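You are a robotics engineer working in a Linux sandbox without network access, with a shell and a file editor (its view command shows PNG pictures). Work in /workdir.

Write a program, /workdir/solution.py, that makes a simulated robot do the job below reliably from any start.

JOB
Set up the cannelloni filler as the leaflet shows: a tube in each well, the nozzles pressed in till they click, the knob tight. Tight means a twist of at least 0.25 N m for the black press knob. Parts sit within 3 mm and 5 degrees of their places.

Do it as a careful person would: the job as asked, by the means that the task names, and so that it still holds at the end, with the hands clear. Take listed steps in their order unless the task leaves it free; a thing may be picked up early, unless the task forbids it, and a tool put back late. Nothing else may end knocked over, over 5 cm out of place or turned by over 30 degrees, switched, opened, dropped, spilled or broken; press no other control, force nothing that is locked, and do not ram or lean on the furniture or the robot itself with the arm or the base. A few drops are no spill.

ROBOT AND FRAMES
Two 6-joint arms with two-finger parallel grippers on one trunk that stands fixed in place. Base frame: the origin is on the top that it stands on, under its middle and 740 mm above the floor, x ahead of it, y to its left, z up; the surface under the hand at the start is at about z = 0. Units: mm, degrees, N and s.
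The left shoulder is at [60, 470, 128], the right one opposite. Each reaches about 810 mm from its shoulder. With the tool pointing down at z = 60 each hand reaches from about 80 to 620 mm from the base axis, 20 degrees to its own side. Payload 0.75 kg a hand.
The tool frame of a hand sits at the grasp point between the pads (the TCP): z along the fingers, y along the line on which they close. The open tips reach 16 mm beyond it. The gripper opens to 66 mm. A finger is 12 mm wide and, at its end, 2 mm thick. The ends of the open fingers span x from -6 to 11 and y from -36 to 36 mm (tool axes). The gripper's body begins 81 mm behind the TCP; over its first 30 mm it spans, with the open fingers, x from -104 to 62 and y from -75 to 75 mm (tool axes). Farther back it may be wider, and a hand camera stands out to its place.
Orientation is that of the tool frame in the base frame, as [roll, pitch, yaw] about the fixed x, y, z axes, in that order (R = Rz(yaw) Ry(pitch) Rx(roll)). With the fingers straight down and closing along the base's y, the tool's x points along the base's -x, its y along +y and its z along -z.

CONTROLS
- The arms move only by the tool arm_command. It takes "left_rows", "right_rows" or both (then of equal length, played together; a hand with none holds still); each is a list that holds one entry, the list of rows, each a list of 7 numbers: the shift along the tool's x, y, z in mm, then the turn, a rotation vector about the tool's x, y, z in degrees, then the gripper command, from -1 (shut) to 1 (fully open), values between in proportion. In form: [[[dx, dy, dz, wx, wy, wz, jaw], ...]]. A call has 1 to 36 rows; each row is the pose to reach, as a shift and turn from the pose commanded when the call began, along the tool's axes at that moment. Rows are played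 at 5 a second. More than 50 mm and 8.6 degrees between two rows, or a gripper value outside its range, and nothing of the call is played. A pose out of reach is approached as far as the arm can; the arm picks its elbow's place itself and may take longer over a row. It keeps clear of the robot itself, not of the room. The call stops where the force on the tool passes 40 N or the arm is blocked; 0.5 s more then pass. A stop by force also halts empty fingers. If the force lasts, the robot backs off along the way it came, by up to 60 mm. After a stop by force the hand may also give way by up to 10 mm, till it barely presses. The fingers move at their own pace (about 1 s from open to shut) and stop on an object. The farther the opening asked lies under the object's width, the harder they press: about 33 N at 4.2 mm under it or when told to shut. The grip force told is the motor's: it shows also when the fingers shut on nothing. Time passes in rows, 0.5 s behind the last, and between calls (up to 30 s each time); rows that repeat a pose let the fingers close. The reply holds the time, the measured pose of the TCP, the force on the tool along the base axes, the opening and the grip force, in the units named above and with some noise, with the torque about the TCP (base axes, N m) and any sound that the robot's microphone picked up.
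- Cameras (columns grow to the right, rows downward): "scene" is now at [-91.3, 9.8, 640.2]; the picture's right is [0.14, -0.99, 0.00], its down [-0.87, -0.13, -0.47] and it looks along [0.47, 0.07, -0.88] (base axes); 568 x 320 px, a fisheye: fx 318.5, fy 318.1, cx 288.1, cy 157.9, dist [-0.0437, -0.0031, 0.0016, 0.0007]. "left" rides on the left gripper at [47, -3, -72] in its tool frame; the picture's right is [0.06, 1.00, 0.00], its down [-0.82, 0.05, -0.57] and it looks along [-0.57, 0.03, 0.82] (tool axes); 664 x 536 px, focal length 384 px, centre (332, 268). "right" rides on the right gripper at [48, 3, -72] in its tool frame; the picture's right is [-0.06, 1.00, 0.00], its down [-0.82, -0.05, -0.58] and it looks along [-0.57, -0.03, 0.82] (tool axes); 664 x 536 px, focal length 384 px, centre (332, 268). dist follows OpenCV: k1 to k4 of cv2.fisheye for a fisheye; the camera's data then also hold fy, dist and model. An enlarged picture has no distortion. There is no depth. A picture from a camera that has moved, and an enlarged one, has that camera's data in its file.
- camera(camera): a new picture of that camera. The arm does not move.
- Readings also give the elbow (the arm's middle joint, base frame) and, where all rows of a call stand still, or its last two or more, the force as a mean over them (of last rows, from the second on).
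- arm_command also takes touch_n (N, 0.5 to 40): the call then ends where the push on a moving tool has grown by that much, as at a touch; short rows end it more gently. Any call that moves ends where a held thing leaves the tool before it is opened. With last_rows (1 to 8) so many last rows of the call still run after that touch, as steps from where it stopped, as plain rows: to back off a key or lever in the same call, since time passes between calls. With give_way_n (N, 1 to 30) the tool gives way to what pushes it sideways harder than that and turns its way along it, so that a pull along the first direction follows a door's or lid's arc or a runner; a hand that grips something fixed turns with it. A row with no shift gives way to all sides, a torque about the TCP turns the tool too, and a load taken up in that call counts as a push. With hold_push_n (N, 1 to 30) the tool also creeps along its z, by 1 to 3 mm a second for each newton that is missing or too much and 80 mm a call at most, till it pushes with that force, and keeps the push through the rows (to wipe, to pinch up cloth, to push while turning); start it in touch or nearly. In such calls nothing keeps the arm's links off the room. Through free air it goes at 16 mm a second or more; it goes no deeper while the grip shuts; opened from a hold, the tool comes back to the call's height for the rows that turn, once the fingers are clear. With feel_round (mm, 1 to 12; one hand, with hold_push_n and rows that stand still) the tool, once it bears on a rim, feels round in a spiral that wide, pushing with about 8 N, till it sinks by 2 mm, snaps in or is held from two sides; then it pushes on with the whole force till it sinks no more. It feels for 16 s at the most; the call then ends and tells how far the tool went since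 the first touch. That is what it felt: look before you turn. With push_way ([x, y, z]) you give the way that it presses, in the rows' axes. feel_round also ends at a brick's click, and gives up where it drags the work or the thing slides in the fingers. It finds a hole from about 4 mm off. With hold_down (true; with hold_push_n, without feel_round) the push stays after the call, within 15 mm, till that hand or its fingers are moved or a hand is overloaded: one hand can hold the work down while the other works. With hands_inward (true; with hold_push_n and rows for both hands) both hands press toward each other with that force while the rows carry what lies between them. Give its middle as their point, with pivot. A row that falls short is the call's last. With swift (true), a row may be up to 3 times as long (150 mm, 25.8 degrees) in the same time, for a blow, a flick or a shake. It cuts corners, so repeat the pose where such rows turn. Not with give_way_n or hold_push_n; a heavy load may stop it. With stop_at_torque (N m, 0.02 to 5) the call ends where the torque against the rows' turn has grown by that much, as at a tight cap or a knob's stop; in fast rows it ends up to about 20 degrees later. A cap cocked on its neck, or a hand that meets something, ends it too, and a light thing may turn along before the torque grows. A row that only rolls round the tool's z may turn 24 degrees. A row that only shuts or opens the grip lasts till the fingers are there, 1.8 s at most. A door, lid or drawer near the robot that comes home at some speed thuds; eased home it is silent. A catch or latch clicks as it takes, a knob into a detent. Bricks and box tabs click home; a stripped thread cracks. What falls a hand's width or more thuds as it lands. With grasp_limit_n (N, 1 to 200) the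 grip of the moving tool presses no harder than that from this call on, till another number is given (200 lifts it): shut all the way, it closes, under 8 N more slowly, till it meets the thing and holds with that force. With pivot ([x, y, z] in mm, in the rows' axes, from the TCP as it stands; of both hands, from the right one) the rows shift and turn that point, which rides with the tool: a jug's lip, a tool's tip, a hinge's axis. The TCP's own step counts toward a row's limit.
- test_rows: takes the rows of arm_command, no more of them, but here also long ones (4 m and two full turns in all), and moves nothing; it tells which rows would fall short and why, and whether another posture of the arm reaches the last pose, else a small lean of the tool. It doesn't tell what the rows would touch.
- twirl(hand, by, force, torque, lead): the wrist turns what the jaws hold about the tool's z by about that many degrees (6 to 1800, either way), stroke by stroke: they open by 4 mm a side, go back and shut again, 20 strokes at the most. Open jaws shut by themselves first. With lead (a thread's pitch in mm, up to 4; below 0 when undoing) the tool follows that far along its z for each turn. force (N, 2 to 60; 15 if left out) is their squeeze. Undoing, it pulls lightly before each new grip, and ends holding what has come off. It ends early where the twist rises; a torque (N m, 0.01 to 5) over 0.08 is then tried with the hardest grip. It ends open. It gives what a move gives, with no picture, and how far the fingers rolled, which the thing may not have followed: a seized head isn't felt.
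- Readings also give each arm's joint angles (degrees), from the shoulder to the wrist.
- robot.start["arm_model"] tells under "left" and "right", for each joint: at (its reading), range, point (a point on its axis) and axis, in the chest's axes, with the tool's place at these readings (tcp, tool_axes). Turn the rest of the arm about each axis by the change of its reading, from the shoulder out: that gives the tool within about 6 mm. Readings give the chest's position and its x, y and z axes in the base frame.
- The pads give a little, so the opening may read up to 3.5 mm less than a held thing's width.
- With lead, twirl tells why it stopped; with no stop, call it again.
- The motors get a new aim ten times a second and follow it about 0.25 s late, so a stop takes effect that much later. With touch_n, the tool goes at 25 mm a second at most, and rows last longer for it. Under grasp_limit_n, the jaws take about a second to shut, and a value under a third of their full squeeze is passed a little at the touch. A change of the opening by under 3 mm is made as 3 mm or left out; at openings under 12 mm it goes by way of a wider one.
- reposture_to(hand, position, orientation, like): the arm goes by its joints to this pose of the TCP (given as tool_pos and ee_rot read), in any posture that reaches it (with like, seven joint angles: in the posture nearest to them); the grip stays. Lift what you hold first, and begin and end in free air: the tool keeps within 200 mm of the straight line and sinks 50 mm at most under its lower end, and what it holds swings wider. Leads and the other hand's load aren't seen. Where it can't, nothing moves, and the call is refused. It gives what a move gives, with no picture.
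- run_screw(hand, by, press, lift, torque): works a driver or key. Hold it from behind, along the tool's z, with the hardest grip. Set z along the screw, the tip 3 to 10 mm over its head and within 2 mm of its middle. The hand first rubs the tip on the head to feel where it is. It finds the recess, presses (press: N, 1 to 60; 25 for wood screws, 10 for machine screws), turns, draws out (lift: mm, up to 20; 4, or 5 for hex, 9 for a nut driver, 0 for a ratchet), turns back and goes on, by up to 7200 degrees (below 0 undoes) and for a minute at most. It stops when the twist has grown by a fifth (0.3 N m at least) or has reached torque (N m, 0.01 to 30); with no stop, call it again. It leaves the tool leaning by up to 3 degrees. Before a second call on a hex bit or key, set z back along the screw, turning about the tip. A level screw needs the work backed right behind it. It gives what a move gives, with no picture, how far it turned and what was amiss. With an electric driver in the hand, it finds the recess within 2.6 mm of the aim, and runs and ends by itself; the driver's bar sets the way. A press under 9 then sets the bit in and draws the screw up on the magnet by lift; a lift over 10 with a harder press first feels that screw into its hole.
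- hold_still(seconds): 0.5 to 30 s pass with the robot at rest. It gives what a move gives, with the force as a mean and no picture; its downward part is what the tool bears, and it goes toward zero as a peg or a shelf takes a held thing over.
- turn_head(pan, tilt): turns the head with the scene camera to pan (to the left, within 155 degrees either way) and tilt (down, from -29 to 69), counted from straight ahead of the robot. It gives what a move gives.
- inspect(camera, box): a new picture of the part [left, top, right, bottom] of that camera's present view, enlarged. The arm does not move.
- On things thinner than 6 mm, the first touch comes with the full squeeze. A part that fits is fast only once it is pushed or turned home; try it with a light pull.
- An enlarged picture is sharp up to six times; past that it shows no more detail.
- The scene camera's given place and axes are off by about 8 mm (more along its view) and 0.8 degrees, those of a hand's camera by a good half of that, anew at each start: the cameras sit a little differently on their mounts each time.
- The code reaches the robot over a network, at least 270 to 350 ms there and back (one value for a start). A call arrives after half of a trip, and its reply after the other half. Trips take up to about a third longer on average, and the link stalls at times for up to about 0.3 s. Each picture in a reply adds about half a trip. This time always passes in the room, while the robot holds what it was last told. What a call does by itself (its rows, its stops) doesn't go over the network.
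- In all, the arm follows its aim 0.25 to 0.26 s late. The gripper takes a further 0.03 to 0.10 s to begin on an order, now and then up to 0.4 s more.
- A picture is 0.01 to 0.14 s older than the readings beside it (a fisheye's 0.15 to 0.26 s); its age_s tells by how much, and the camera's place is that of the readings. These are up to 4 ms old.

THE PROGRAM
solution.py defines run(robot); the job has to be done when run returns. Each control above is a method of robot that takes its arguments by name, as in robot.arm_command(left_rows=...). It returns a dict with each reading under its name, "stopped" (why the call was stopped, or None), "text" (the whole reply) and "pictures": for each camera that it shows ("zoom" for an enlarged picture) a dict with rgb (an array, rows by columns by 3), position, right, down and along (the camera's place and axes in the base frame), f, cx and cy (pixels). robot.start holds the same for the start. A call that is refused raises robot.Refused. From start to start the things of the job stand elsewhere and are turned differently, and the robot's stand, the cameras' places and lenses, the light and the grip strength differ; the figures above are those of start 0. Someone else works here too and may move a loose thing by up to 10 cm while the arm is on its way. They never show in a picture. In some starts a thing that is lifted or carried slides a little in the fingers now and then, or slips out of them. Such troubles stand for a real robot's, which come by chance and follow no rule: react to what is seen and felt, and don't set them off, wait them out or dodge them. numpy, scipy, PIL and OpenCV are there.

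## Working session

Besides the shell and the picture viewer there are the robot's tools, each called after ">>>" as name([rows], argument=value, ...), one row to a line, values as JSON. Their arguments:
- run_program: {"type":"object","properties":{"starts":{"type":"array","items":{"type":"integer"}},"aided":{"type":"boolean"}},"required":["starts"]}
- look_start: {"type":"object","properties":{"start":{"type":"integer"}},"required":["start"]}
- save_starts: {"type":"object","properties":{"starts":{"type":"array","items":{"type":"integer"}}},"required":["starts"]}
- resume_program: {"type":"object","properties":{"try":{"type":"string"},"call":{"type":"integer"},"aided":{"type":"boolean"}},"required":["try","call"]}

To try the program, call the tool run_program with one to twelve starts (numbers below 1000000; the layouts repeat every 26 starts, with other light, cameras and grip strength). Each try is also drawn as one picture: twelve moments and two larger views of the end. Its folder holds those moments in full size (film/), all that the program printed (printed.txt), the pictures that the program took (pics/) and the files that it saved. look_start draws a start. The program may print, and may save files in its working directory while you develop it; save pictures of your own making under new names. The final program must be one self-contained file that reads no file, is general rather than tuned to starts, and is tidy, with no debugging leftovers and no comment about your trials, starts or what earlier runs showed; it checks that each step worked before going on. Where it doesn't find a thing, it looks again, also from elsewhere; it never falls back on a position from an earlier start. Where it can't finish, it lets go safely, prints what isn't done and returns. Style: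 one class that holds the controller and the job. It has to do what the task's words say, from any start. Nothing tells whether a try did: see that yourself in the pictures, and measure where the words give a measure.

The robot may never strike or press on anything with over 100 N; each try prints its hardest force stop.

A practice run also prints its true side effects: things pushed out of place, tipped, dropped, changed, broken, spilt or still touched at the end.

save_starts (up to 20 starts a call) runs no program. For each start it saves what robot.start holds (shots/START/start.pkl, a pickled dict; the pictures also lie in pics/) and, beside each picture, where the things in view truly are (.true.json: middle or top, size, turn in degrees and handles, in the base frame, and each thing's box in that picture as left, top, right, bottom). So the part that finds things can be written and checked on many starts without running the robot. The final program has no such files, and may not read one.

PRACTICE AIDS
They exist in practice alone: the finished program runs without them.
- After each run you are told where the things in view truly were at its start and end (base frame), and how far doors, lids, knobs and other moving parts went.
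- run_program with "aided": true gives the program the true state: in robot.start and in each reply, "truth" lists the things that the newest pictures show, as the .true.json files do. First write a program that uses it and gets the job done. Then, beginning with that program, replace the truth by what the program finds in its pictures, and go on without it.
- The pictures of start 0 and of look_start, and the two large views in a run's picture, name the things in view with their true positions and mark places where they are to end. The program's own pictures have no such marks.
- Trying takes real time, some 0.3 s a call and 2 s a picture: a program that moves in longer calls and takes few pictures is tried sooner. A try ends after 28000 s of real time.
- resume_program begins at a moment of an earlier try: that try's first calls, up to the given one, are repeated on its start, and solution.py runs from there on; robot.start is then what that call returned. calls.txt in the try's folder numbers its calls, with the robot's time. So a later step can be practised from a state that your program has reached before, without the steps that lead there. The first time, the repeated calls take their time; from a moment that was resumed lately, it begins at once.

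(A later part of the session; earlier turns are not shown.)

>>> run_program(starts=[0,7], aided=true)

```text
start 0: the program ran to its end; ended at 11 s after 8 calls; force stops 0; side effects: none; picture: runs/030_start0/film.png
truly, at the start (base frame, mm): cannelloni tube middle [188.0, 134.0, 45.0], turned 156.0 degrees; cannelloni tube middle [390.0, 163.0, 45.0], turned -98.0 degrees; cannelloni tube middle [125.0, 296.0, 45.0], turned -52.0 degrees; cannelloni tube middle [295.0, 418.0, 45.0], turned -144.0 degrees; cannelloni tube middle [296.0, 527.0, 45.0], turned 85.0 degrees; cannelloni tube middle [188.0, 242.0, 45.0], turned 108.0 degrees; black spacer sleeve middle [163.0, -34.0, 48.0], turned 61.0 degrees; white nozzle disc middle [412.0, 295.0, 15.0], turned -95.0 degrees; clear barrel middle [286.0, -401.0, 28.0], turned 29.0 degrees; blue piston middle [435.0, -215.0, 20.0], turned -89.0 degrees; red nozzle middle [108.0, -78.0, 10.0], turned 87.0 degrees; red nozzle middle [486.0, -81.0, 10.0], turned -120.0 degrees; red nozzle middle [483.0, -431.0, 10.0], turned 107.0 degrees; red nozzle middle [554.0, -361.0, 10.0], turned -42.0 degrees; red nozzle middle [303.0, -271.0, 10.0], turned -156.0 degrees; red nozzle middle [181.0, -185.0, 10.0], turned -56.0 degrees
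truly, at the end (base frame, mm): cannelloni tube middle [188.0, 134.0, 45.0], turned 156.0 degrees; cannelloni tube middle [390.0, 163.0, 45.0], turned -98.0 degrees; cannelloni tube middle [125.0, 296.0, 45.0], turned -52.0 degrees; cannelloni tube middle [295.0, 418.0, 45.0], turned -144.0 degrees; cannelloni tube middle [296.0, 527.0, 45.0], turned 85.0 degrees; cannelloni tube middle [188.0, 242.0, 45.0], turned 108.0 degrees; black spacer sleeve middle [163.0, -34.0, 48.0], turned 61.0 degrees; white nozzle disc middle [412.0, 295.0, 15.0], turned -95.0 degrees; clear barrel middle [286.0, -401.0, 28.0], turned 29.0 degrees; blue piston middle [435.0, -215.0, 20.0], turned -89.0 degrees; red nozzle middle [108.0, -78.0, 10.0], turned 87.0 degrees; red nozzle middle [486.0, -81.0, 10.0], turned -120.0 degrees; red nozzle middle [483.0, -431.0, 10.0], turned 107.0 degrees; red nozzle middle [554.0, -361.0, 10.0], turned -42.0 degrees; red nozzle middle [303.0, -271.0, 10.0], turned -156.0 degrees; red nozzle middle [181.0, -185.0, 10.0], turned -56.0 degrees
[8] FAILED at call 8 SystemError
[8] placed 0 cpu 1 wall 8

start 7: the program ran to its end; ended at 12 s after 8 calls; force stops 0; side effects: none; picture: runs/030_start7/film.png
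truly, at the start (base frame, mm): cannelloni tube middle [370.0, 54.0, 45.0], turned 155.0 degrees; cannelloni tube middle [200.0, 58.0, 45.0], turned -161.0 degrees; cannelloni tube middle [176.0, 325.0, 45.0], turned -84.0 degrees; cannelloni tube middle [214.0, 276.0, 45.0], turned 113.0 degrees; cannelloni tube middle [406.0, 280.0, 45.0], turned -42.0 degrees; cannelloni tube middle [197.0, 225.0, 45.0], turned -160.0 degrees; black spacer sleeve middle [438.0, 106.0, 48.0], turned 65.0 degrees; white nozzle disc middle [560.0, 250.0, 15.0], turned -78.0 degrees; clear barrel middle [341.0, -482.0, 28.0], turned -34.0 degrees; blue piston middle [444.0, -290.0, 20.0], turned -85.0 degrees; red nozzle middle [466.0, -49.0, 10.0], turned -43.0 degrees; red nozzle middle [69.0, -326.0, 10.0], turned 37.0 degrees; red nozzle middle [508.0, -467.0, 10.0], turned 93.0 degrees; red nozzle middle [479.0, -153.0, 10.0], turned 116.0 degrees; red nozzle middle [196.0, -127.0, 10.0], turned 8.0 degrees; red nozzle middle [264.0, 49.0, 10.0], turned 178.0 degrees
truly, at the end (base frame, mm): cannelloni tube middle [370.0, 54.0, 45.0], turned 155.0 degrees; cannelloni tube middle [200.0, 58.0, 45.0], turned -161.0 degrees; cannelloni tube middle [176.0, 325.0, 45.0], turned -84.0 degrees; cannelloni tube middle [214.0, 276.0, 45.0], turned 113.0 degrees; cannelloni tube middle [406.0, 280.0, 45.0], turned -42.0 degrees; cannelloni tube middle [197.0, 225.0, 45.0], turned -160.0 degrees; black spacer sleeve middle [438.0, 106.0, 48.0], turned 65.0 degrees; white nozzle disc middle [560.0, 250.0, 15.0], turned -78.0 degrees; clear barrel middle [341.0, -482.0, 28.0], turned -34.0 degrees; blue piston middle [444.0, -290.0, 20.0], turned -85.0 degrees; red nozzle middle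 [466.0, -49.0, 10.0], turned -43.0 degrees; red nozzle middle [69.0, -326.0, 10.0], turned 37.0 degrees; red nozzle middle [508.0, -467.0, 10.0], turned 93.0 degrees; red nozzle middle [479.0, -153.0, 10.0], turned 116.0 degrees; red nozzle middle [196.0, -127.0, 10.0], turned 8.0 degrees; red nozzle middle [264.0, 49.0, 10.0], turned 178.0 degrees
[8] FAILED at call 8 SystemError
[8] placed 0 cpu 1 wall 8
```

```bash
cd /workdir && ls runs | tail -8 && ls runs/030_start0 runs/030_start7 && cat dev/build.sh
```

```text
026_start62
026_start63
026_start64
027_start56
028_start56
029_start56
030_start0
030_start7
runs/030_start0:
calls.txt
ck
film
film.png
leaf.png
leaf0.png
leaf1.png
leaf2.png
leaf3.png
log.txt
ov
pics
printed.txt
servo.pkl
solution.py
tape

runs/030_start7:
calls.txt
ck
film
film.png
leaf.png
leaf0.png
leaf1.png
leaf2.png
leaf3.png
log.txt
ov
pics
printed.txt
servo.pkl
solution.py
tape
#!/bin/bash
# build.sh final | dev [run_dir call] ; EXTRA = python appended in dev builds
cd /workdir; cat src/[1-9]_*.py > solution.py
if [ "$1" = dev ]; then cat dev/tail.py >> solution.py
  if [ -n "$2" ]; then echo "RESUME = ('$2', $3)" >> solution.py; else echo "RESUME = None" >> solution.py; fi
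  echo "$EXTRA" >> solution.py
fi
python -c "import ast;ast.parse(open('/workdir/solution.py').read())" && wc -l solution.py
```

View /workdir/runs/030_start0/leaf.png

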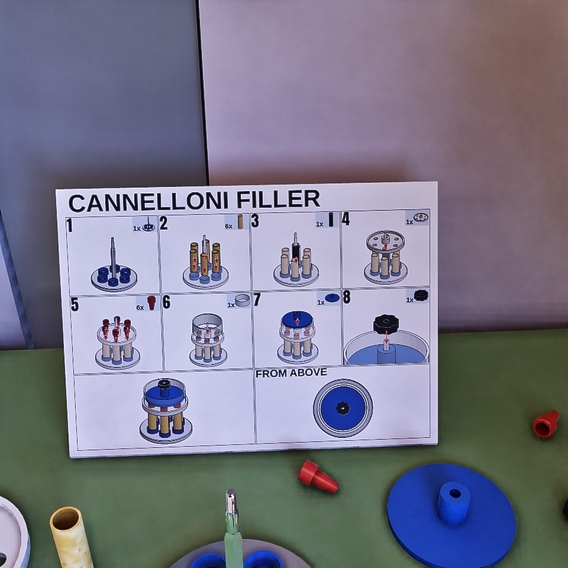

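View /workdir/runs/030_start7/leaf.png

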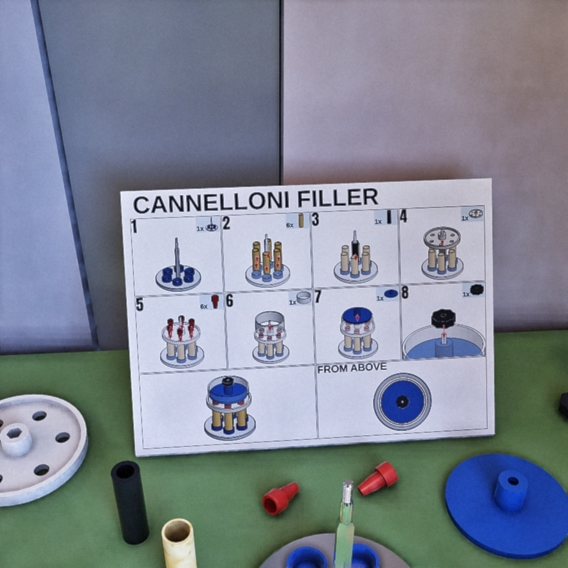

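```bash
cd /workdir && bash dev/build.sh final && cat src/1_geometry.py src/2_vision.py
```

```text
1822 solution.py
"""Sets up the cannelloni filler as its leaflet shows.

The head camera finds the parts. Pictures of the filler's base calibrate both arms and their
cameras. Each part is then looked at from close by, picked up, measured in the grip, put in its
place and checked there. Lengths are in mm, angles in degrees, and poses are 4 x 4 matrices.
"""
from collections import Counter
from types import SimpleNamespace as Record

import cv2
import numpy as np
from scipy.spatial import ConvexHull
from scipy.spatial.transform import Rotation

X, Y, Z = 0, 1, 2
norm = np.linalg.norm


# ---- Poses. All of these also take stacks of their arguments.

def shift(x=0.0, y=0.0, z=0.0):
    offset = np.stack(np.broadcast_arrays(x, y, z), -1)
    pose = np.tile(np.eye(4), offset.shape[:-1] + (1, 1))
    pose[..., :3, 3] = offset
    return pose


def turn(axis, angle):
    angle = np.radians(np.asarray(angle, float))
    pose = np.tile(np.eye(4), angle.shape + (1, 1))
    i, j = (axis + 1) % 3, (axis + 2) % 3
    pose[..., i, i] = pose[..., j, j] = np.cos(angle)
    pose[..., j, i], pose[..., i, j] = np.sin(angle), -np.sin(angle)
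    return pose


def inverse(pose):
    return np.linalg.inv(pose)


def twist(vector):
    """The pose given by a shift and a rotation vector."""
    vector = np.array(vector, float)
    pose = shift(vector[..., 0], vector[..., 1], vector[..., 2])
    pose[..., :3, :3] = Rotation.from_rotvec(vector[..., 3:], degrees=True).as_matrix()
    return pose


def untwist(pose):
    rotation = Rotation.from_matrix(pose[..., :3, :3]).as_rotvec(degrees=True)
    return np.concatenate([pose[..., :3, 3], rotation], -1)


def apply(pose, points):
    moved = np.atleast_2d(points) @ pose[..., :3, :3].swapaxes(-1, -2) + pose[..., None, :3, 3]
    return moved if np.ndim(points) > 1 else moved[..., 0, :]


def tilt_of(pose):
    return np.degrees(np.arccos(np.clip(pose[..., 2, 2], -1, 1)))


# ---- The arms.

SIDE = {'left': -1.0, 'right': 1.0}
UPPER_ARM, FOREARM, HAND = np.array([59.6, 0.0, 300.0]), 300.0, 199.65
STRAIGHT = np.degrees(np.arctan2(UPPER_ARM[X], UPPER_ARM[Z]))  # the elbow's angle when the arm is stretched
JOINT_RANGE = np.array([[-100, 100], [-60, 68], [20, 165], [-110, 110], [15, 122], [-171, 171]], float)
CAMERA_MOUNT = {'left': twist([47.2, -2.3, -70.5, -28.15, -26.45, 83.65]),
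                'right': twist([47.1, 3.7, -71.8, -26.9, -28.55, 90.2])}
PAD = np.array([2.5, 0.0, 12.0])  # where the fingers touch what they hold, in the tool frame
AXLE = PAD * [0, 0, 1]  # the same place, on the axis of the wrist's last joint
FULL_OPENING = 66.0


def shoulder(hand):
    return np.array([60.0, -470.0 * SIDE[hand], 128.0])


def links(hand, q):
    """Poses of the upper arm, the forearm, the wrist and the tool at the joint angles q."""
    side = SIDE[hand]
    upper = shift(*shoulder(hand)) @ turn(Z, side * q[..., 0]) @ turn(Y, q[..., 1])
    fore = upper @ shift(*UPPER_ARM) @ turn(Y, q[..., 2])
    wrist = fore @ shift(z=FOREARM) @ turn(Z, side * q[..., 3]) @ turn(Y, q[..., 4])
    return upper, fore, wrist, wrist @ turn(Z, side * q[..., 5]) @ shift(z=HAND)


def forward(hand, q):
    return links(hand, q)[3]


def backward(hand, tool, least=0.0):
    """Joint angles for a pose of the tool. Out of reach, the arm points at it with the elbow at its least angle."""
    side, length = SIDE[hand], norm(UPPER_ARM)
    w = tool[..., :3, 3] - HAND * tool[..., :3, 2] - shoulder(hand)
    yaw = np.degrees(np.arctan2(w[..., 1], w[..., 0]))
    bend = np.arccos(np.clip(((w * w).sum(-1) - length ** 2 - FOREARM ** 2) / (2 * length * FOREARM), -1, 1))
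    bend = np.maximum(bend, np.radians(least - STRAIGHT))
    pitch = np.arctan2(np.hypot(w[..., 0], w[..., 1]), w[..., 2]) \
        - np.arctan2(FOREARM * np.sin(bend), length + FOREARM * np.cos(bend))
    q2, q3 = np.degrees(pitch) - STRAIGHT, np.degrees(bend) + STRAIGHT
    m = (turn(Z, yaw) @ turn(Y, q2 + q3)).swapaxes(-1, -2) @ tool
    q4 = np.degrees(np.arctan2(m[..., 1, 2], m[..., 0, 2]))
    q6 = np.degrees(np.arctan2(m[..., 2, 1], -m[..., 2, 0]))
    return np.stack([side * yaw, q2, q3, side * q4, tilt_of(m), side * q6], -1)


def joint_margin(q):
    return np.minimum(q - JOINT_RANGE[:, 0], JOINT_RANGE[:, 1] - q).min(-1)


def gravity_load(hand, q):
    """The torque (N m) that the arm's own weight puts on each joint."""
    def energy(q):
        upper, fore, wrist, _ = links(hand, q)
        return 9.81e-3 * (0.8 * apply(upper, 0.6 * UPPER_ARM) + 0.7 * apply(fore, [0, 0, 150])
                          + 0.8 * apply(wrist, [0, 0, 90]))[..., Z]
    q = q[..., None, :]
    return (energy(q - 0.5 * np.eye(6)) - energy(q + 0.5 * np.eye(6))) / np.radians(1)


# ---- Shapes. Each has edges for the cameras, and solids that hide things and can be hit.

def circle(r, z, x=0.0, y=0.0, lobe=0.0):
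    count = int(np.clip(2 * r, 24, 96)) if not lobe else 64
    a = (np.arange(count) + 0.5) * 2 * np.pi / count
    radius, slope = r + lobe * np.cos(8 * a), -8 * lobe * np.sin(8 * a)
    out, round_ = np.c_[np.cos(a), np.sin(a), 0 * a], np.c_[-np.sin(a), np.cos(a), 0 * a]
    return np.c_[[x, y, z] + radius[:, None] * out, round_ + (slope / radius)[:, None] * out]


def line(a, b, count):
    a, b = np.array(a, float), np.array(b, float)
    t = (np.arange(count)[:, None] + 0.5) / count
    return np.c_[a + t * (b - a), np.tile((b - a) / norm(b - a), (count, 1))]


def loop(corners, count):
    return np.vstack([line(a, b, count) for a, b in zip(corners, np.roll(corners, -1, 0))])


def six(r):
    return [(r * np.cos(k * np.pi / 3), r * np.sin(k * np.pi / 3)) for k in range(6)]


def box(x0, x1, y0, y1, z0, z1):
    return np.array([(x, y, z) for z in (z0, z1) for x, y in ((x0, y0), (x1, y0), (x1, y1), (x0, y1))], float)


def make_shape(edges=(), cones=(), solids=(), hulls=(), **traits):
    """cones: (x, y, z0, r0, z1, r1); solids: rings (x, y, r_in, r_out, z0, z1); hulls: their corners."""
    skin = [np.array(corners, float) for corners in hulls]
    for x, y, _, r, z0, z1 in solids:
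        heights = np.linspace(z0, z1, 2 + int((z1 - z0) / 20))
        skin += [circle(r, z, x, y)[::3, :3] for z in heights]
    skin = np.vstack(skin)
    middle = (skin.min(0) + skin.max(0)) / 2
    traits = {'middle': np.array([0, 0, middle[Z]]), 'colour': None, 'clear': False, 'reversible': False, **traits}
    return Record(edges=np.vstack([np.zeros((0, 6)), *edges]), cones=cones, skin=skin, centre=middle,
                  radius=norm(skin - middle, axis=1).max(), solids=np.array(solids, float).reshape(-1, 6),
                  hulls=[np.unique(ConvexHull(c).equations.round(6), axis=0) for c in hulls], **traits)


def pipe(r_in, r_out, height, **traits):
    return make_shape([circle(r, z) for r in (r_in, r_out) for z in (0, height)],
                      [(0, 0, 0, r_out, height, r_out)], [(0, 0, r_in, r_out, 0, height)], reversible=True, lean=90, **traits)


def distance(shape, points):
    """How far the points, given in the shape's frame, lie outside it."""
    x, y, r_in, r_out, z0, z1 = shape.solids.T[:, :, None]
    r = np.hypot(points[:, X] - x, points[:, Y] - y)
    across = np.maximum(r - r_out, np.where(r_in > 0, r_in - r, -r_out))
    along = np.maximum(z0 - points[:, Z], points[:, Z] - z1)
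    gaps = np.where((across > 0) & (along > 0), np.hypot(across, along), np.maximum(across, along))
    return np.vstack([gaps] + [(points @ h[:, :3].T + h[:, 3]).max(1) for h in shape.hulls]).min(0)


def hides(shape, points, eye, grow):
    """Which of the points the shape, grown a little, hides from the eye (all in its frame)."""
    ray = eye - points
    ray[abs(ray) < 1e-6] = 1e-6
    x, y, r_in, r_out, z0, z1 = shape.solids.T[:, :, None]
    a, b = (z0 - grow - points[:, Z]) / ray[:, Z], (z1 + grow - points[:, Z]) / ray[:, Z]
    t0, t1 = np.maximum(np.minimum(a, b), 0), np.minimum(np.maximum(a, b), 1)
    dx, dy = points[:, X] - x, points[:, Y] - y
    nearest = np.clip(-(dx * ray[:, X] + dy * ray[:, Y]) / (ray[:, X] ** 2 + ray[:, Y] ** 2), t0, t1)
    r0, r1, r_min = (np.hypot(dx + t * ray[:, X], dy + t * ray[:, Y]) for t in (t0, t1, nearest))
    hidden = ((t1 > t0) & (r_min < r_out + grow) & (np.maximum(r0, r1) > r_in - grow)).any(0)
    for planes in shape.hulls:
        speed = ray @ planes[:, :3].T
        t = (grow - planes[:, 3] - points @ planes[:, :3].T) / np.where(abs(speed) < 1e-9, 1e-9, speed)
        hidden |= np.where(speed < 0, t, 0).max(1).clip(0) < np.where(speed >= 0, t, 1).min(1).clip(None, 1)
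    return hidden


FINGER_TIP = np.array([(x, y, 17) for x in (-3, 7.5) for y in (0, 2.5)]
                      + [(x, y, -20) for x in (-16, 15) for y in (3.6, 18)])
FINGER_ROOT = np.vstack([FINGER_TIP[4:], [(x, y, z) for x, z in ((-33, -45), (27, -40), (-33, -70), (25, -70))
                                          for y in (5, 26)]])


def fingers(opening):
    edges, hulls = [], []
    for side in (-1, 1):
        def put(points):
            return (np.array(points) + [0, opening / 2, 0]) * [1, side, 1]
        edges += [line(*put([(7.15, 1.63, 17.93), (14.89, 17.82, -20)]), 24),
                  line(*put([(1.84, -0.1, 16.9), (-1.81, -0.13, 16.88)]), 6),
                  line(*put([(-2.79, -0.02, 15.77), (-15.79, 3.62, -20)]), 24)]
        hulls += [put(FINGER_TIP), put(FINGER_ROOT)]
    return make_shape(edges, hulls=hulls)


WELL_CIRCLE, WELL_TOP, ROD_TOP = 50.0, 30.0, 199.0


def nozzle_disc(filled=(), rim=True, **traits):
    """The disc with nozzles in the holes of these numbers. Behind the barrel its rim doesn't show."""
    edges = [circle(16, 30), loop([(x, y, 30) for x, y in six(8.3)], 4)] + rim * [circle(78, 0), circle(78, 15), circle(72, 15)]
    solids = [(0, 0, 7.2, 78, 0, 8), (0, 0, 72, 78, 0, 15), (0, 0, 7.2, 16, 0, 30)]
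    for number, (x, y) in enumerate(six(WELL_CIRCLE)):
        edges += [circle(12, 22, x, y), circle(8.3, 23, x, y)] if number in filled else [circle(8.35, 8, x, y)]
        solids += [(x, y, 8.3, 12, 8, 22.5)] * (number in filled)
    return make_shape(edges, rim * [(0, 0, 0, 78, 15, 78)], solids, **traits)


BLOCK = box(-46, 46, -67.5, 67.5, 0, 35)
SHEET = apply(turn(Y, 30.4), box(0, 4, -211.5, 211.5, 0, 302))

# colour: as the cameras see it. count: how many there are. spin: the turn about its axis after
# which it looks the same (0: any). rests: the ways it can lie on the table, as the axis' tilt and the
# middle's height. lean: the greatest tilt at which it is looked for on other things. marks: points that
# show its colour. reversible: it is the same with either end up.
SHAPES = {
    'base': make_shape(
        [circle(r, WELL_TOP, x, y) for x, y in six(WELL_CIRCLE) for r in (16.4, 19.6)]
        + [circle(87.9, 14.1), circle(89.75, 11.5), circle(89.75, 1.9)],
        [(x, y, 19, 19.6, WELL_TOP, 19.6) for x, y in six(WELL_CIRCLE)],
        [(x, y, 16.4, 19.6, 14, WELL_TOP) for x, y in six(WELL_CIRCLE)]
        + [(0, 0, 0, 89.75, 1.9, 11.5), (0, 0, 0, 87.9, 1.9, 14.1), (0, 0, 0, 8, 14, 149), (0, 0, 0, 5, 149, ROD_TOP)],
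        colour='blue', count=1, spin=60, rests=[(0, 20)], middle=np.array([0, 0, 20.0]),
        marks=np.array([(x, y, 26) for x, y in six(33) + six(67)])),
    'leaflet': make_shape(
        [line(SHEET[0], SHEET[3], 60), line(SHEET[0], SHEET[4], 60), line(SHEET[3], SHEET[7], 60)],
        hulls=[np.vstack([SHEET, SHEET * [1, 1, 0]])], colour='pale', count=1, spin=360, rests=[(0, 0)],
        middle=np.zeros(3), marks=apply(turn(Y, 30.4), [(0, y, 20) for y in range(-195, 200, 30)])),
    'block': make_shape(
        [loop(BLOCK[4:], 16), loop(BLOCK[:4], 10)] + [circle(8.7, 35, x, y)[::2] for x in (-25, 25) for y in (-45.5, 0, 45.5)],
        hulls=[BLOCK], colour='pale', count=1, spin=180, rests=[(0, 17.5)],
        marks=np.array([(x, y, 35) for x in (-40, 0, 40) for y in (-60, -23, 23, 60)])),
    'disc': nozzle_disc(colour='pale', count=1, spin=60, rests=[(0, 15)], lean=45,
                        marks=np.array([(x, y, 8) for x, y in six(30) + six(68)])),
    'piston': make_shape(
        [circle(66, 0), circle(66, 8), circle(15, 40), circle(5.6, 40)], [(0, 0, 0, 66, 8, 66), (0, 0, 10, 15, 40, 15)],
        [(0, 0, 5.6, 66, 0, 8), (0, 0, 5.6, 15, 0, 40)], colour='blue', count=1, spin=0, rests=[(0, 20)], lean=45,
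        marks=np.array([(x, y, 8) for x, y in six(25) + six(58)])),
    'barrel': make_shape(
        [circle(r, z) for r, z in ((66.8, 55), (71, 55), (71, 0))], [], [(0, 0, 66.8, 71, 0, 55)],
        colour='pale', count=1, spin=0, rests=[(0, 27.5), (90, 71)], lean=60, clear=True, reversible=True,
        marks=circle(69, 54)[::6, :3]),
    'tube': pipe(11.55, 14, 90, colour='pale', count=6, spin=0, rests=[(0, 45), (90, 14)],
                 marks=np.array([(x, y, z) for x, y in six(7)[::2] for z in (8, 30, 50, 70)])),
    'sleeve': pipe(8.7, 14, 96, colour='black', count=1, spin=0, rests=[(0, 48), (90, 14)],
                   marks=np.array([(x, y, z) for x, y in six(7)[::2] for z in (8, 35, 60, 88)])),
    'nozzle': make_shape(
        [circle(5.5, 0), circle(4.05, 0), circle(6, 28), circle(12, 28), circle(12, 42), circle(8.3, 43)],
        [(0, 0, 0, 5.5, 18, 8.2), (0, 0, 18, 8.2, 28, 8.2), (0, 0, 28, 12, 42, 12)],
        [(0, 0, 4.5, 5.5, 0, 9), (0, 0, 5.2, 6.8, 9, 18), (0, 0, 6, 8.2, 18, 28), (0, 0, 8.3, 12, 28, 42.5)],
        colour='red', count=6, spin=0, rests=[(77, 10.3), (180, 21.5)], lean=180, middle=np.array([0, 0, 21.5]),
        marks=np.array([(x, y, z) for r, z in ((2, 4), (4, 14), (5, 24), (9, 36)) for x, y in six(r)[::2]])),
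    'knob': make_shape(
        [circle(19.7, 19, lobe=-1.1), circle(19.7, 5.3, lobe=-1.1), circle(4.7, 19), circle(10, 0), circle(4.7, 0)], [],
        [(0, 0, 4.7, 19.5, 5.3, 19), (0, 0, 4.7, 10, 0, 5.3)],
        colour='black', count=1, spin=45, rests=[(0, 9.5), (180, 9.5), (90, 19.2)], lean=180,
        marks=np.array([(x, y, z) for x, y in six(13) for z in (8, 16)])),
}
ARM_BASE = make_shape(solids=[(0, 0, 0, 75, 0, 160), (0, 0, 0, 108, 0, 22)], hulls=[box(-220, 0, -60, 60, 0, 70)])
SHOULDER_ZONE = make_shape(solids=[(0, 0, 0, 102, 75, 215)])  # the robot keeps its hands out of it
ARM_LINKS = [make_shape(hulls=[box(*size)]) for size in
             ((-35, 75, -38, 38, -30, 335), (-35, 35, -35, 35, -30, 335), (-45, 45, -45, 45, 0, 70), (-130, 65, -80, 80, -135, 18))]
HEAD_POLE = make_shape(solids=[(0, 0, 0, 52, 0, 70)],
                       hulls=[np.vstack([box(-25, 25, -22, 22, 0, 1), box(-150, -85, -22, 22, 540, 541)])])


def stuffed(*size):
    """Balls (x, y, z, radius) that fill a box, with its corners."""
    corners = box(*size)
    r = np.ptp(corners, axis=0).min() / 2
    axes = [np.linspace(a + r, b - r, 1 + int(np.ceil((b - a - 2 * r) / (1.3 * r)))) for a, b in zip(size[::2], size[1::2])]
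    centres = np.stack(np.meshgrid(*axes), -1).reshape(-1, 3)
    return np.vstack([np.c_[centres, np.full(len(centres), r)], np.c_[corners, np.zeros(8)]])


def hand_balls(opening):
    """The gripper with its camera and wrist as balls in the tool frame."""
< truncated lines 299-317 >
...in it."""
    rgb = np.ascontiguousarray(picture['rgb'][..., :3])
    hue, saturation, value = cv2.split(cv2.cvtColor(cv2.GaussianBlur(rgb, (0, 0), 0.8), cv2.COLOR_RGB2HSV))
    green = (hue > 36) & (hue < 85) & (saturation > 45)
    red = ((hue < 9) | (hue > 168)) & (saturation > 120) & (value > 45)
    blue = (hue > 100) & (hue < 125) & (saturation > 130) & (value > 45)
    level = np.median(value[green]) if green.any() else 128
    colours = {'green': green, 'red': red, 'blue': blue, 'black': (value < 0.45 * level) & ~red & ~(green & (value > 35)),
               'pale': ((value > 0.55 * level) | (hue < 32) & (saturation > 70) & (value > 25)) & ~green & ~red & ~blue}
    return Record(rgb=rgb, image=cv2.GaussianBlur(rgb.astype(np.float32), (0, 0), 0.8), colours=colours, fields={},
                  f=picture['f'], centre=np.array([picture['cx'], picture['cy']]) - 0.5, pose=pose, blockers=list(blockers))


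def project(view, points):
    """The pixels of points, and whether each lies in the picture."""
    local = (points - view.pose[:3, 3]) @ view.pose[:3, :3]
    pixels = local[..., :2] / np.maximum(local[..., 2:], 1) * view.f + view.centre
    return pixels, ((pixels > 3) & (pixels < np.array(view.rgb.shape[1::-1]) - 4)).all(-1) & (local[..., 2] > 10)


def in_sight(view, points):
    seen = project(view, points)[1]
    for shape, pose in view.blockers:
        if seen.any() and not shape.clear:
            back = inverse(pose)
            seen[seen] = ~hides(shape, apply(back, points[seen]), apply(back, view.pose[:3, 3]), 0.8)
    return seen


def has_colour(view, colour, points, spread=1):
    mask = cv2.dilate(view.colours[colour].view(np.uint8), np.ones((spread, spread), np.uint8))
    pixels, inside = project(view, points)
    column, row = np.moveaxis(np.where(inside[..., None], pixels, 0).round().astype(int), -1, 0)
    return (mask[row, column] > 0) & inside


def outline(view, shape, pose):
    """Points with tangents, in the shape's frame, along those of its edges that the view shows."""
    eye = apply(inverse(pose), view.pose[:3, 3])
    edges = [shape.edges]
    for x, y, z0, r0, z1, r1 in shape.cones:
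        cosine = (r0 + (r1 - r0) / (z1 - z0) * (eye[Z] - z0)) / max(np.hypot(eye[X] - x, eye[Y] - y), 1e-6)
        for side in (-1, 1) if abs(cosine) < 0.95 else ():
            a = np.arctan2(eye[Y] - y, eye[X] - x) + side * np.arccos(cosine)
            ends = [(x + r * np.cos(a), y + r * np.sin(a), z) for z, r in ((z0, r0), (z1, r1))]
            edges.append(line(*ends, int(np.clip((z1 - z0) / 2.5, 3, 24))))
    edges = np.vstack(edges)
    if shape.solids.size and not shape.clear or len(shape.hulls) == 1:
        edges = edges[~hides(shape, edges[:, :3], eye, -0.3)]
    return edges[in_sight(view, apply(pose, edges[:, :3]))]


def edge_field(view, coarseness):
    """The direction of the edges, as a double angle, in a picture made so many times smaller."""
    if coarseness not in view.fields:
        small = cv2.resize(view.image, None, fx=1 / coarseness, fy=1 / coarseness, interpolation=cv2.INTER_AREA)
        gx, gy = (cv2.Sobel(small, cv2.CV_32F, *axis) / 8 for axis in ((1, 0), (0, 1)))
        field = np.dstack([(gx * gx - gy * gy).sum(2), 2 * (gx * gy).sum(2)]) / ((gx * gx + gy * gy).sum(2) + 40)[..., None]
        view.fields[coarseness] = np.pad(cv2.GaussianBlur(field, (0, 0), 1.0), ((1, 1), (1, 1), (0, 0)))
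    return view.fields[coarseness]


def rate(view, shape, poses, blur):
    """How well the picture's edges run along the shape's, to within blur mm, for many like poses."""
    edges = outline(view, shape, poses[0])
    if len(edges) < 12:
        return np.zeros(len(poses))
    edges = edges[np.linspace(0, len(edges) - 1, min(len(edges), 110)).astype(int)].astype(np.float32)
    poses = (inverse(view.pose) @ poses).astype(np.float32)
    points, tangents = apply(poses, edges[:, :3]), edges[:, 3:] @ poses[:, :3, :3].swapaxes(1, 2)
    coarseness = 2 ** (max(0, round(2 * np.log2(blur * view.f / max(points[0, :, Z].mean(), 30) / 1.5))) / 2)
    field = edge_field(view, coarseness)
    rays = points[..., :2] / np.maximum(points[..., 2:], 1)
    dx, dy = np.moveaxis(tangents[..., :2] - rays * tangents[..., 2:], -1, 0)
    cells = ((rays * view.f + view.centre + 0.5) / coarseness + 1).astype(int)
    found = field[cells[..., 1].clip(0, field.shape[0] - 1), cells[..., 0].clip(0, field.shape[1] - 1)]
    return ((found[..., 0] * (dy * dy - dx * dx) - 2 * found[..., 1] * dx * dy) / (dx * dx + dy * dy + 1e-9)).mean(1)


def nearest_edges(view, pixels, normals, reach):
    """How far along each normal the likeliest edge lies, and whether there is one."""
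    steps = np.arange(-reach - 1, reach + 1.01, 0.5)
    profile = 0
    for aside in (-1.5, 0, 1.5):
        at = pixels[:, None] + steps[:, None] * normals[:, None] + aside * normals[:, None, ::-1] * [-1, 1]
        profile = profile + cv2.remap(view.image, at.astype(np.float32), None, cv2.INTER_LINEAR,
                                      borderMode=cv2.BORDER_REPLICATE) / 3
    slope, steps = norm(profile[:, 2:] - profile[:, :-2], axis=2), steps[1:-1]
    middle = slope[:, 1:-1]
    peaks = (middle >= slope[:, 2:]) & (middle > slope[:, :-2]) & (middle > 3.5)
    merit = peaks * np.minimum(middle, 25) * np.exp(-0.5 * (steps[1:-1] / (0.8 * reach)) ** 2)
    best, each = merit.argmax(1) + 1, np.arange(len(pixels))
    a, b, c = (slope[each, best + k] for k in (-1, 0, 1))
    return steps[best] + 0.25 * (a - c) / np.minimum(a - 2 * b + c, -1e-6), merit.max(1) > 0


def refine(view, shape, guess, frame, sigma, start=np.zeros(6), reaches=(8, 6, 5, 4, 3, 3, 2, 2)):
    """Fits a pose that differs from the guess by about sigma along and about the axes of the frame."""
    change, weight, rest = np.array(start, float), 1 / np.square(sigma), inverse(frame) @ guess
    fit = Record(pose=guess, share=0.0, count=0, merit=0.0, change=change, information=np.zeros((6, 6)))
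    for reach in reaches:
        moved = frame @ twist(change)
        pose = moved @ rest
        edges = outline(view, shape, pose)
        if len(edges) < 12:
            return fit
        points = apply(pose, edges[:, :3])
        pixels = project(view, points)[0]
        normals = (project(view, points + 0.1 * edges[:, 3:] @ pose[:3, :3].T)[0] - pixels)[:, ::-1] * [1, -1]
        normals /= norm(normals, axis=1, keepdims=True) + 1e-9
        offsets, found = nearest_edges(view, pixels, normals, reach)
        trust = found * np.clip(1 - (offsets / reach) ** 2, 0, 1) ** 2
        depth = (points - view.pose[:3, 3]) @ view.pose[:3, Z]
        pull = np.c_[normals * view.f, -(normals * (pixels - view.centre)).sum(1)] @ view.pose[:3, :3].T / depth[:, None]

        def slopes(axes, origin):
            return np.c_[pull @ axes, np.radians(np.cross(points - origin, pull)) @ axes]
        j = slopes(frame[:3, :3], moved[:3, 3])
        change += np.linalg.solve(j.T @ (j * trust[:, None]) + np.diag(weight), j.T @ (trust * offsets) - weight * change)
    j, hits = slopes(pose[:3, :3], pose[:3, 3]), found & (abs(offsets) < 1.2)
    return Record(pose=frame @ twist(change) @ rest, share=hits.mean(), count=hits.sum(), change=change,
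                  merit=hits.sum() - 0.5 * (~hits).sum() - weight @ change ** 2, information=j.T @ (j * trust[:, None]))


def locate(view, shape, guess, frame, sigma, blur=2.0, tries=2500):
    """As refine, after a search through many poses round the guess."""
    noise = np.random.default_rng(0).normal(size=(tries, 6)) * sigma
    noise[0] = 0
    rest = inverse(frame) @ guess
    scores = rate(view, shape, frame @ twist(noise) @ rest, blur)
    starts = []
    for seed in noise[np.argsort(-scores)[:8]]:
        near = seed + 0.2 * noise[:tries // 12]
        scores = rate(view, shape, frame @ twist(near) @ rest, blur / 2)
        starts.append((scores.max(), near[scores.argmax()]))
    starts = [np.zeros(6)] + [start for _, start in sorted(starts, key=lambda pair: -pair[0])[:4]]
    return max((refine(view, shape, guess, frame, sigma, start) for start in starts), key=lambda fit: fit.merit)


def about_middle(shape, pose):
    """The frame at a shape's middle, with the base frame's axes."""
    return shift(*apply(pose, shape.middle))


def overturned(shape, pose):
    return pose @ shift(*shape.middle) @ turn(Y, 180) @ shift(*-shape.middle)


def at_rest(shape, pose):
    """Whether a pose is one in which the shape lies on the table."""
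    return any(abs(tilt_of(pose) - tilt) < 4 and abs(apply(pose, shape.middle)[Z] - height) < 4 for tilt, height in shape.rests)


def resting(shape, rest, yaw=0.0):
    """The pose of a shape that lies on the table over the origin."""
    return shift(z=rest[1]) @ turn(Z, yaw) @ turn(Y, rest[0]) @ shift(*-shape.middle)


def grid(area, spacing):
    return np.stack(np.meshgrid(np.arange(*area[:2], spacing), np.arange(*area[2:], spacing), [0.0]), -1).reshape(-1, 3)


def area_round(point, reach):
    return (point[:2, None] + [-reach, reach]).ravel()


def spacing_for(shape):
    return 3.0 if shape.radius < 60 else 5.0


def relief(things, area):
    """A function that tells how high the (shape, pose) pairs rise at points of the area: -inf where there is none."""
    cells = grid(area, 2.0)
    heights = np.full(len(cells), -np.inf, np.float32)
    for shape, pose in things:
        skin = apply(pose, shape.skin)
        near = np.flatnonzero(((cells > skin.min(0)) & (cells < skin.max(0)))[:, :2].all(1))
        for z in np.arange(1, skin[:, Z].max(), 2) if len(near) else ():
            inside = near[distance(shape, apply(inverse(pose), cells[near] + [0, 0, z])) < 0.5]
            heights[inside] = heights[inside].clip(z + 1)
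    heights = heights.reshape(-1, len(np.arange(*area[:2], 2.0)))
    return lambda x, y: heights[((y - area[2] + 1) / 2).astype(int).clip(0, heights.shape[0] - 1),
                                ((x - area[0] + 1) / 2).astype(int).clip(0, heights.shape[1] - 1)]


def table_poses(view, shape, rests, area, yaws=None):
    """The ways that the shape may lie on the table: each a pose over the origin, and its likely shifts."""
    spacing = spacing_for(shape)
    spots = grid(area, spacing)
    for rest in rests:
        period = shape.spin if rest[0] in (0, 180) else 180 if shape.reversible else 360
        hub = apply(resting(shape, rest), shape.marks[0]) if rest[0] in (0, 180) else np.array([0, 0, rest[1]])
        spread = 2 * int(view.f * (spacing + shape.spin / 8) / norm(view.pose[:3, 3])) + 3
        likely = spots[has_colour(view, shape.colour, spots + hub, spread)] if shape.radius < 60 else spots[project(view, spots)[1]]
        for yaw in np.arange(0, max(period, 1), 120 * spacing / shape.radius) if yaws is None else yaws:
            yield resting(shape, rest, yaw), likely


def perched_poses(view, shape, things, area):
    """As table_poses, for the ways that it may lie on the other things or lean on them."""
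    spacing, small = spacing_for(shape), shape.radius < 60
    ground = relief(things, area + shape.radius * np.array([-1, 1, -1, 1]))
    spots = grid(area, spacing)
    columns = spots[:, None] + np.arange(10, 200, 6)[:, None] * [0, 0, 1]
    spots = spots[(has_colour(view, shape.colour, columns) if small else project(view, columns)[1]).any(1)].astype(np.float32)
    step = 140 * spacing / shape.radius
    for tilt in np.arange(0, shape.lean + step / 2, step) if len(spots) else ():
        for yaw in np.linspace(0, 360, 1 + int(360 * abs(np.sin(np.radians(tilt))) / step), endpoint=False):
            pose = resting(shape, (tilt, 0), yaw)
            x, y, z = apply(pose, shape.skin).astype(np.float32).T
            under = z < np.percentile(z, 60)
            heights = (ground(spots[:, :1] + x[under], spots[:, 1:2] + y[under]) - z[under]).max(1)
            yield pose, np.c_[spots[:, :2], heights.clip(-z.min())][heights > -z.min() - 3]


def sightings(view, shape, candidates):
    """The few of the candidate poses that the picture bears out best."""
    scored = []
    for pose, likely in candidates:
        marks, rays = apply(pose, shape.marks), likely + pose[:3, 3] - view.pose[:3, 3]
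        if shape.clear:  # seen edge-on, its rims would match any straight line
            likely = likely[abs(rays @ pose[:3, Z]) > 0.3 * norm(rays, axis=1)]
        near = likely[has_colour(view, shape.colour, likely[:, None] + marks[::len(marks) // 2], 5).any(1)]
        share = has_colour(view, shape.colour, near[:, None] + marks, 5).mean(1)
        keep = share > max(0.45, 0.7 * share.max(initial=0) if shape.count == 1 else 0)
        near, share = near[keep], share[keep]
        cells = (near[:, :2] // 90) @ [1, 1000]
        for cell in np.unique(cells):
            order = np.flatnonzero(cells == cell)
            order = order[np.argsort(-share[order], kind='stable')][:300]
            poses = shift(*near[order].T) @ pose
            scores = rate(view, shape, poses, 0.7 * spacing_for(shape)) * share[order]
            scored += [(scores[i], poses[i]) for i in np.argsort(-scores)[:10] if scores[i] > 0.15]
    best = []
    for _, pose in sorted(scored, key=lambda pair: -pair[0]):
        if len(best) < shape.count + 3 and all(norm(apply(pose - other, shape.middle)) > 14 for other in best):
            best.append(pose)
    return best


def quality(view, shape, fit):
    """From 0 to 1: how well the picture's edges and colours bear a fit out."""
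    marks = apply(fit.pose, shape.marks)
    marks = marks[in_sight(view, marks)]
    colour = has_colour(view, shape.colour, marks, 3).mean() if len(marks) else 0.5
    return fit.share * colour * rate(view, shape, fit.pose[None], 0.3)[0].clip(0) ** 0.5 * min(1, fit.count / 25)


def stands_free(view, shape, pose):
    """Whether the picture shows the table all round a shape's outline, and not inside it."""
    inside = np.zeros(view.rgb.shape[:2], np.uint8)
    cv2.fillConvexPoly(inside, silhouette(view, shape, pose), 1)
    ring = abs(cv2.distanceTransform(1 - inside, cv2.DIST_L2, 3) - 4) < 2
    green = view.colours['green']
    return inside.any() and ring.any() and green[ring].mean() > 0.85 and green[inside > 0].mean() < 0.3


def silhouette(view, shape, pose):
    return cv2.convexHull(project(view, apply(pose, shape.skin))[0].clip(-3000, 3000).astype(np.int32))


def convincing(shape):
    """The quality that a fit needs; nothing else on the table is red."""
    return 0.33 if shape.colour == 'red' else 0.45


def unexplained(view, shape, twins=False):
    """The pixels of the shape's colour, less those of large known things that could be mistaken for it, or also of its twins."""
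    mask = view.colours[shape.colour].astype(np.uint8)
    for other, pose in view.blockers:
        large = min(shape.radius, other.radius) > 60 and not other.clear
        if large and other.colour == shape.colour or twins and other is shape:
            cv2.fillConvexPoly(mask, silhouette(view, other, pose), 0)
    return mask > 0
```

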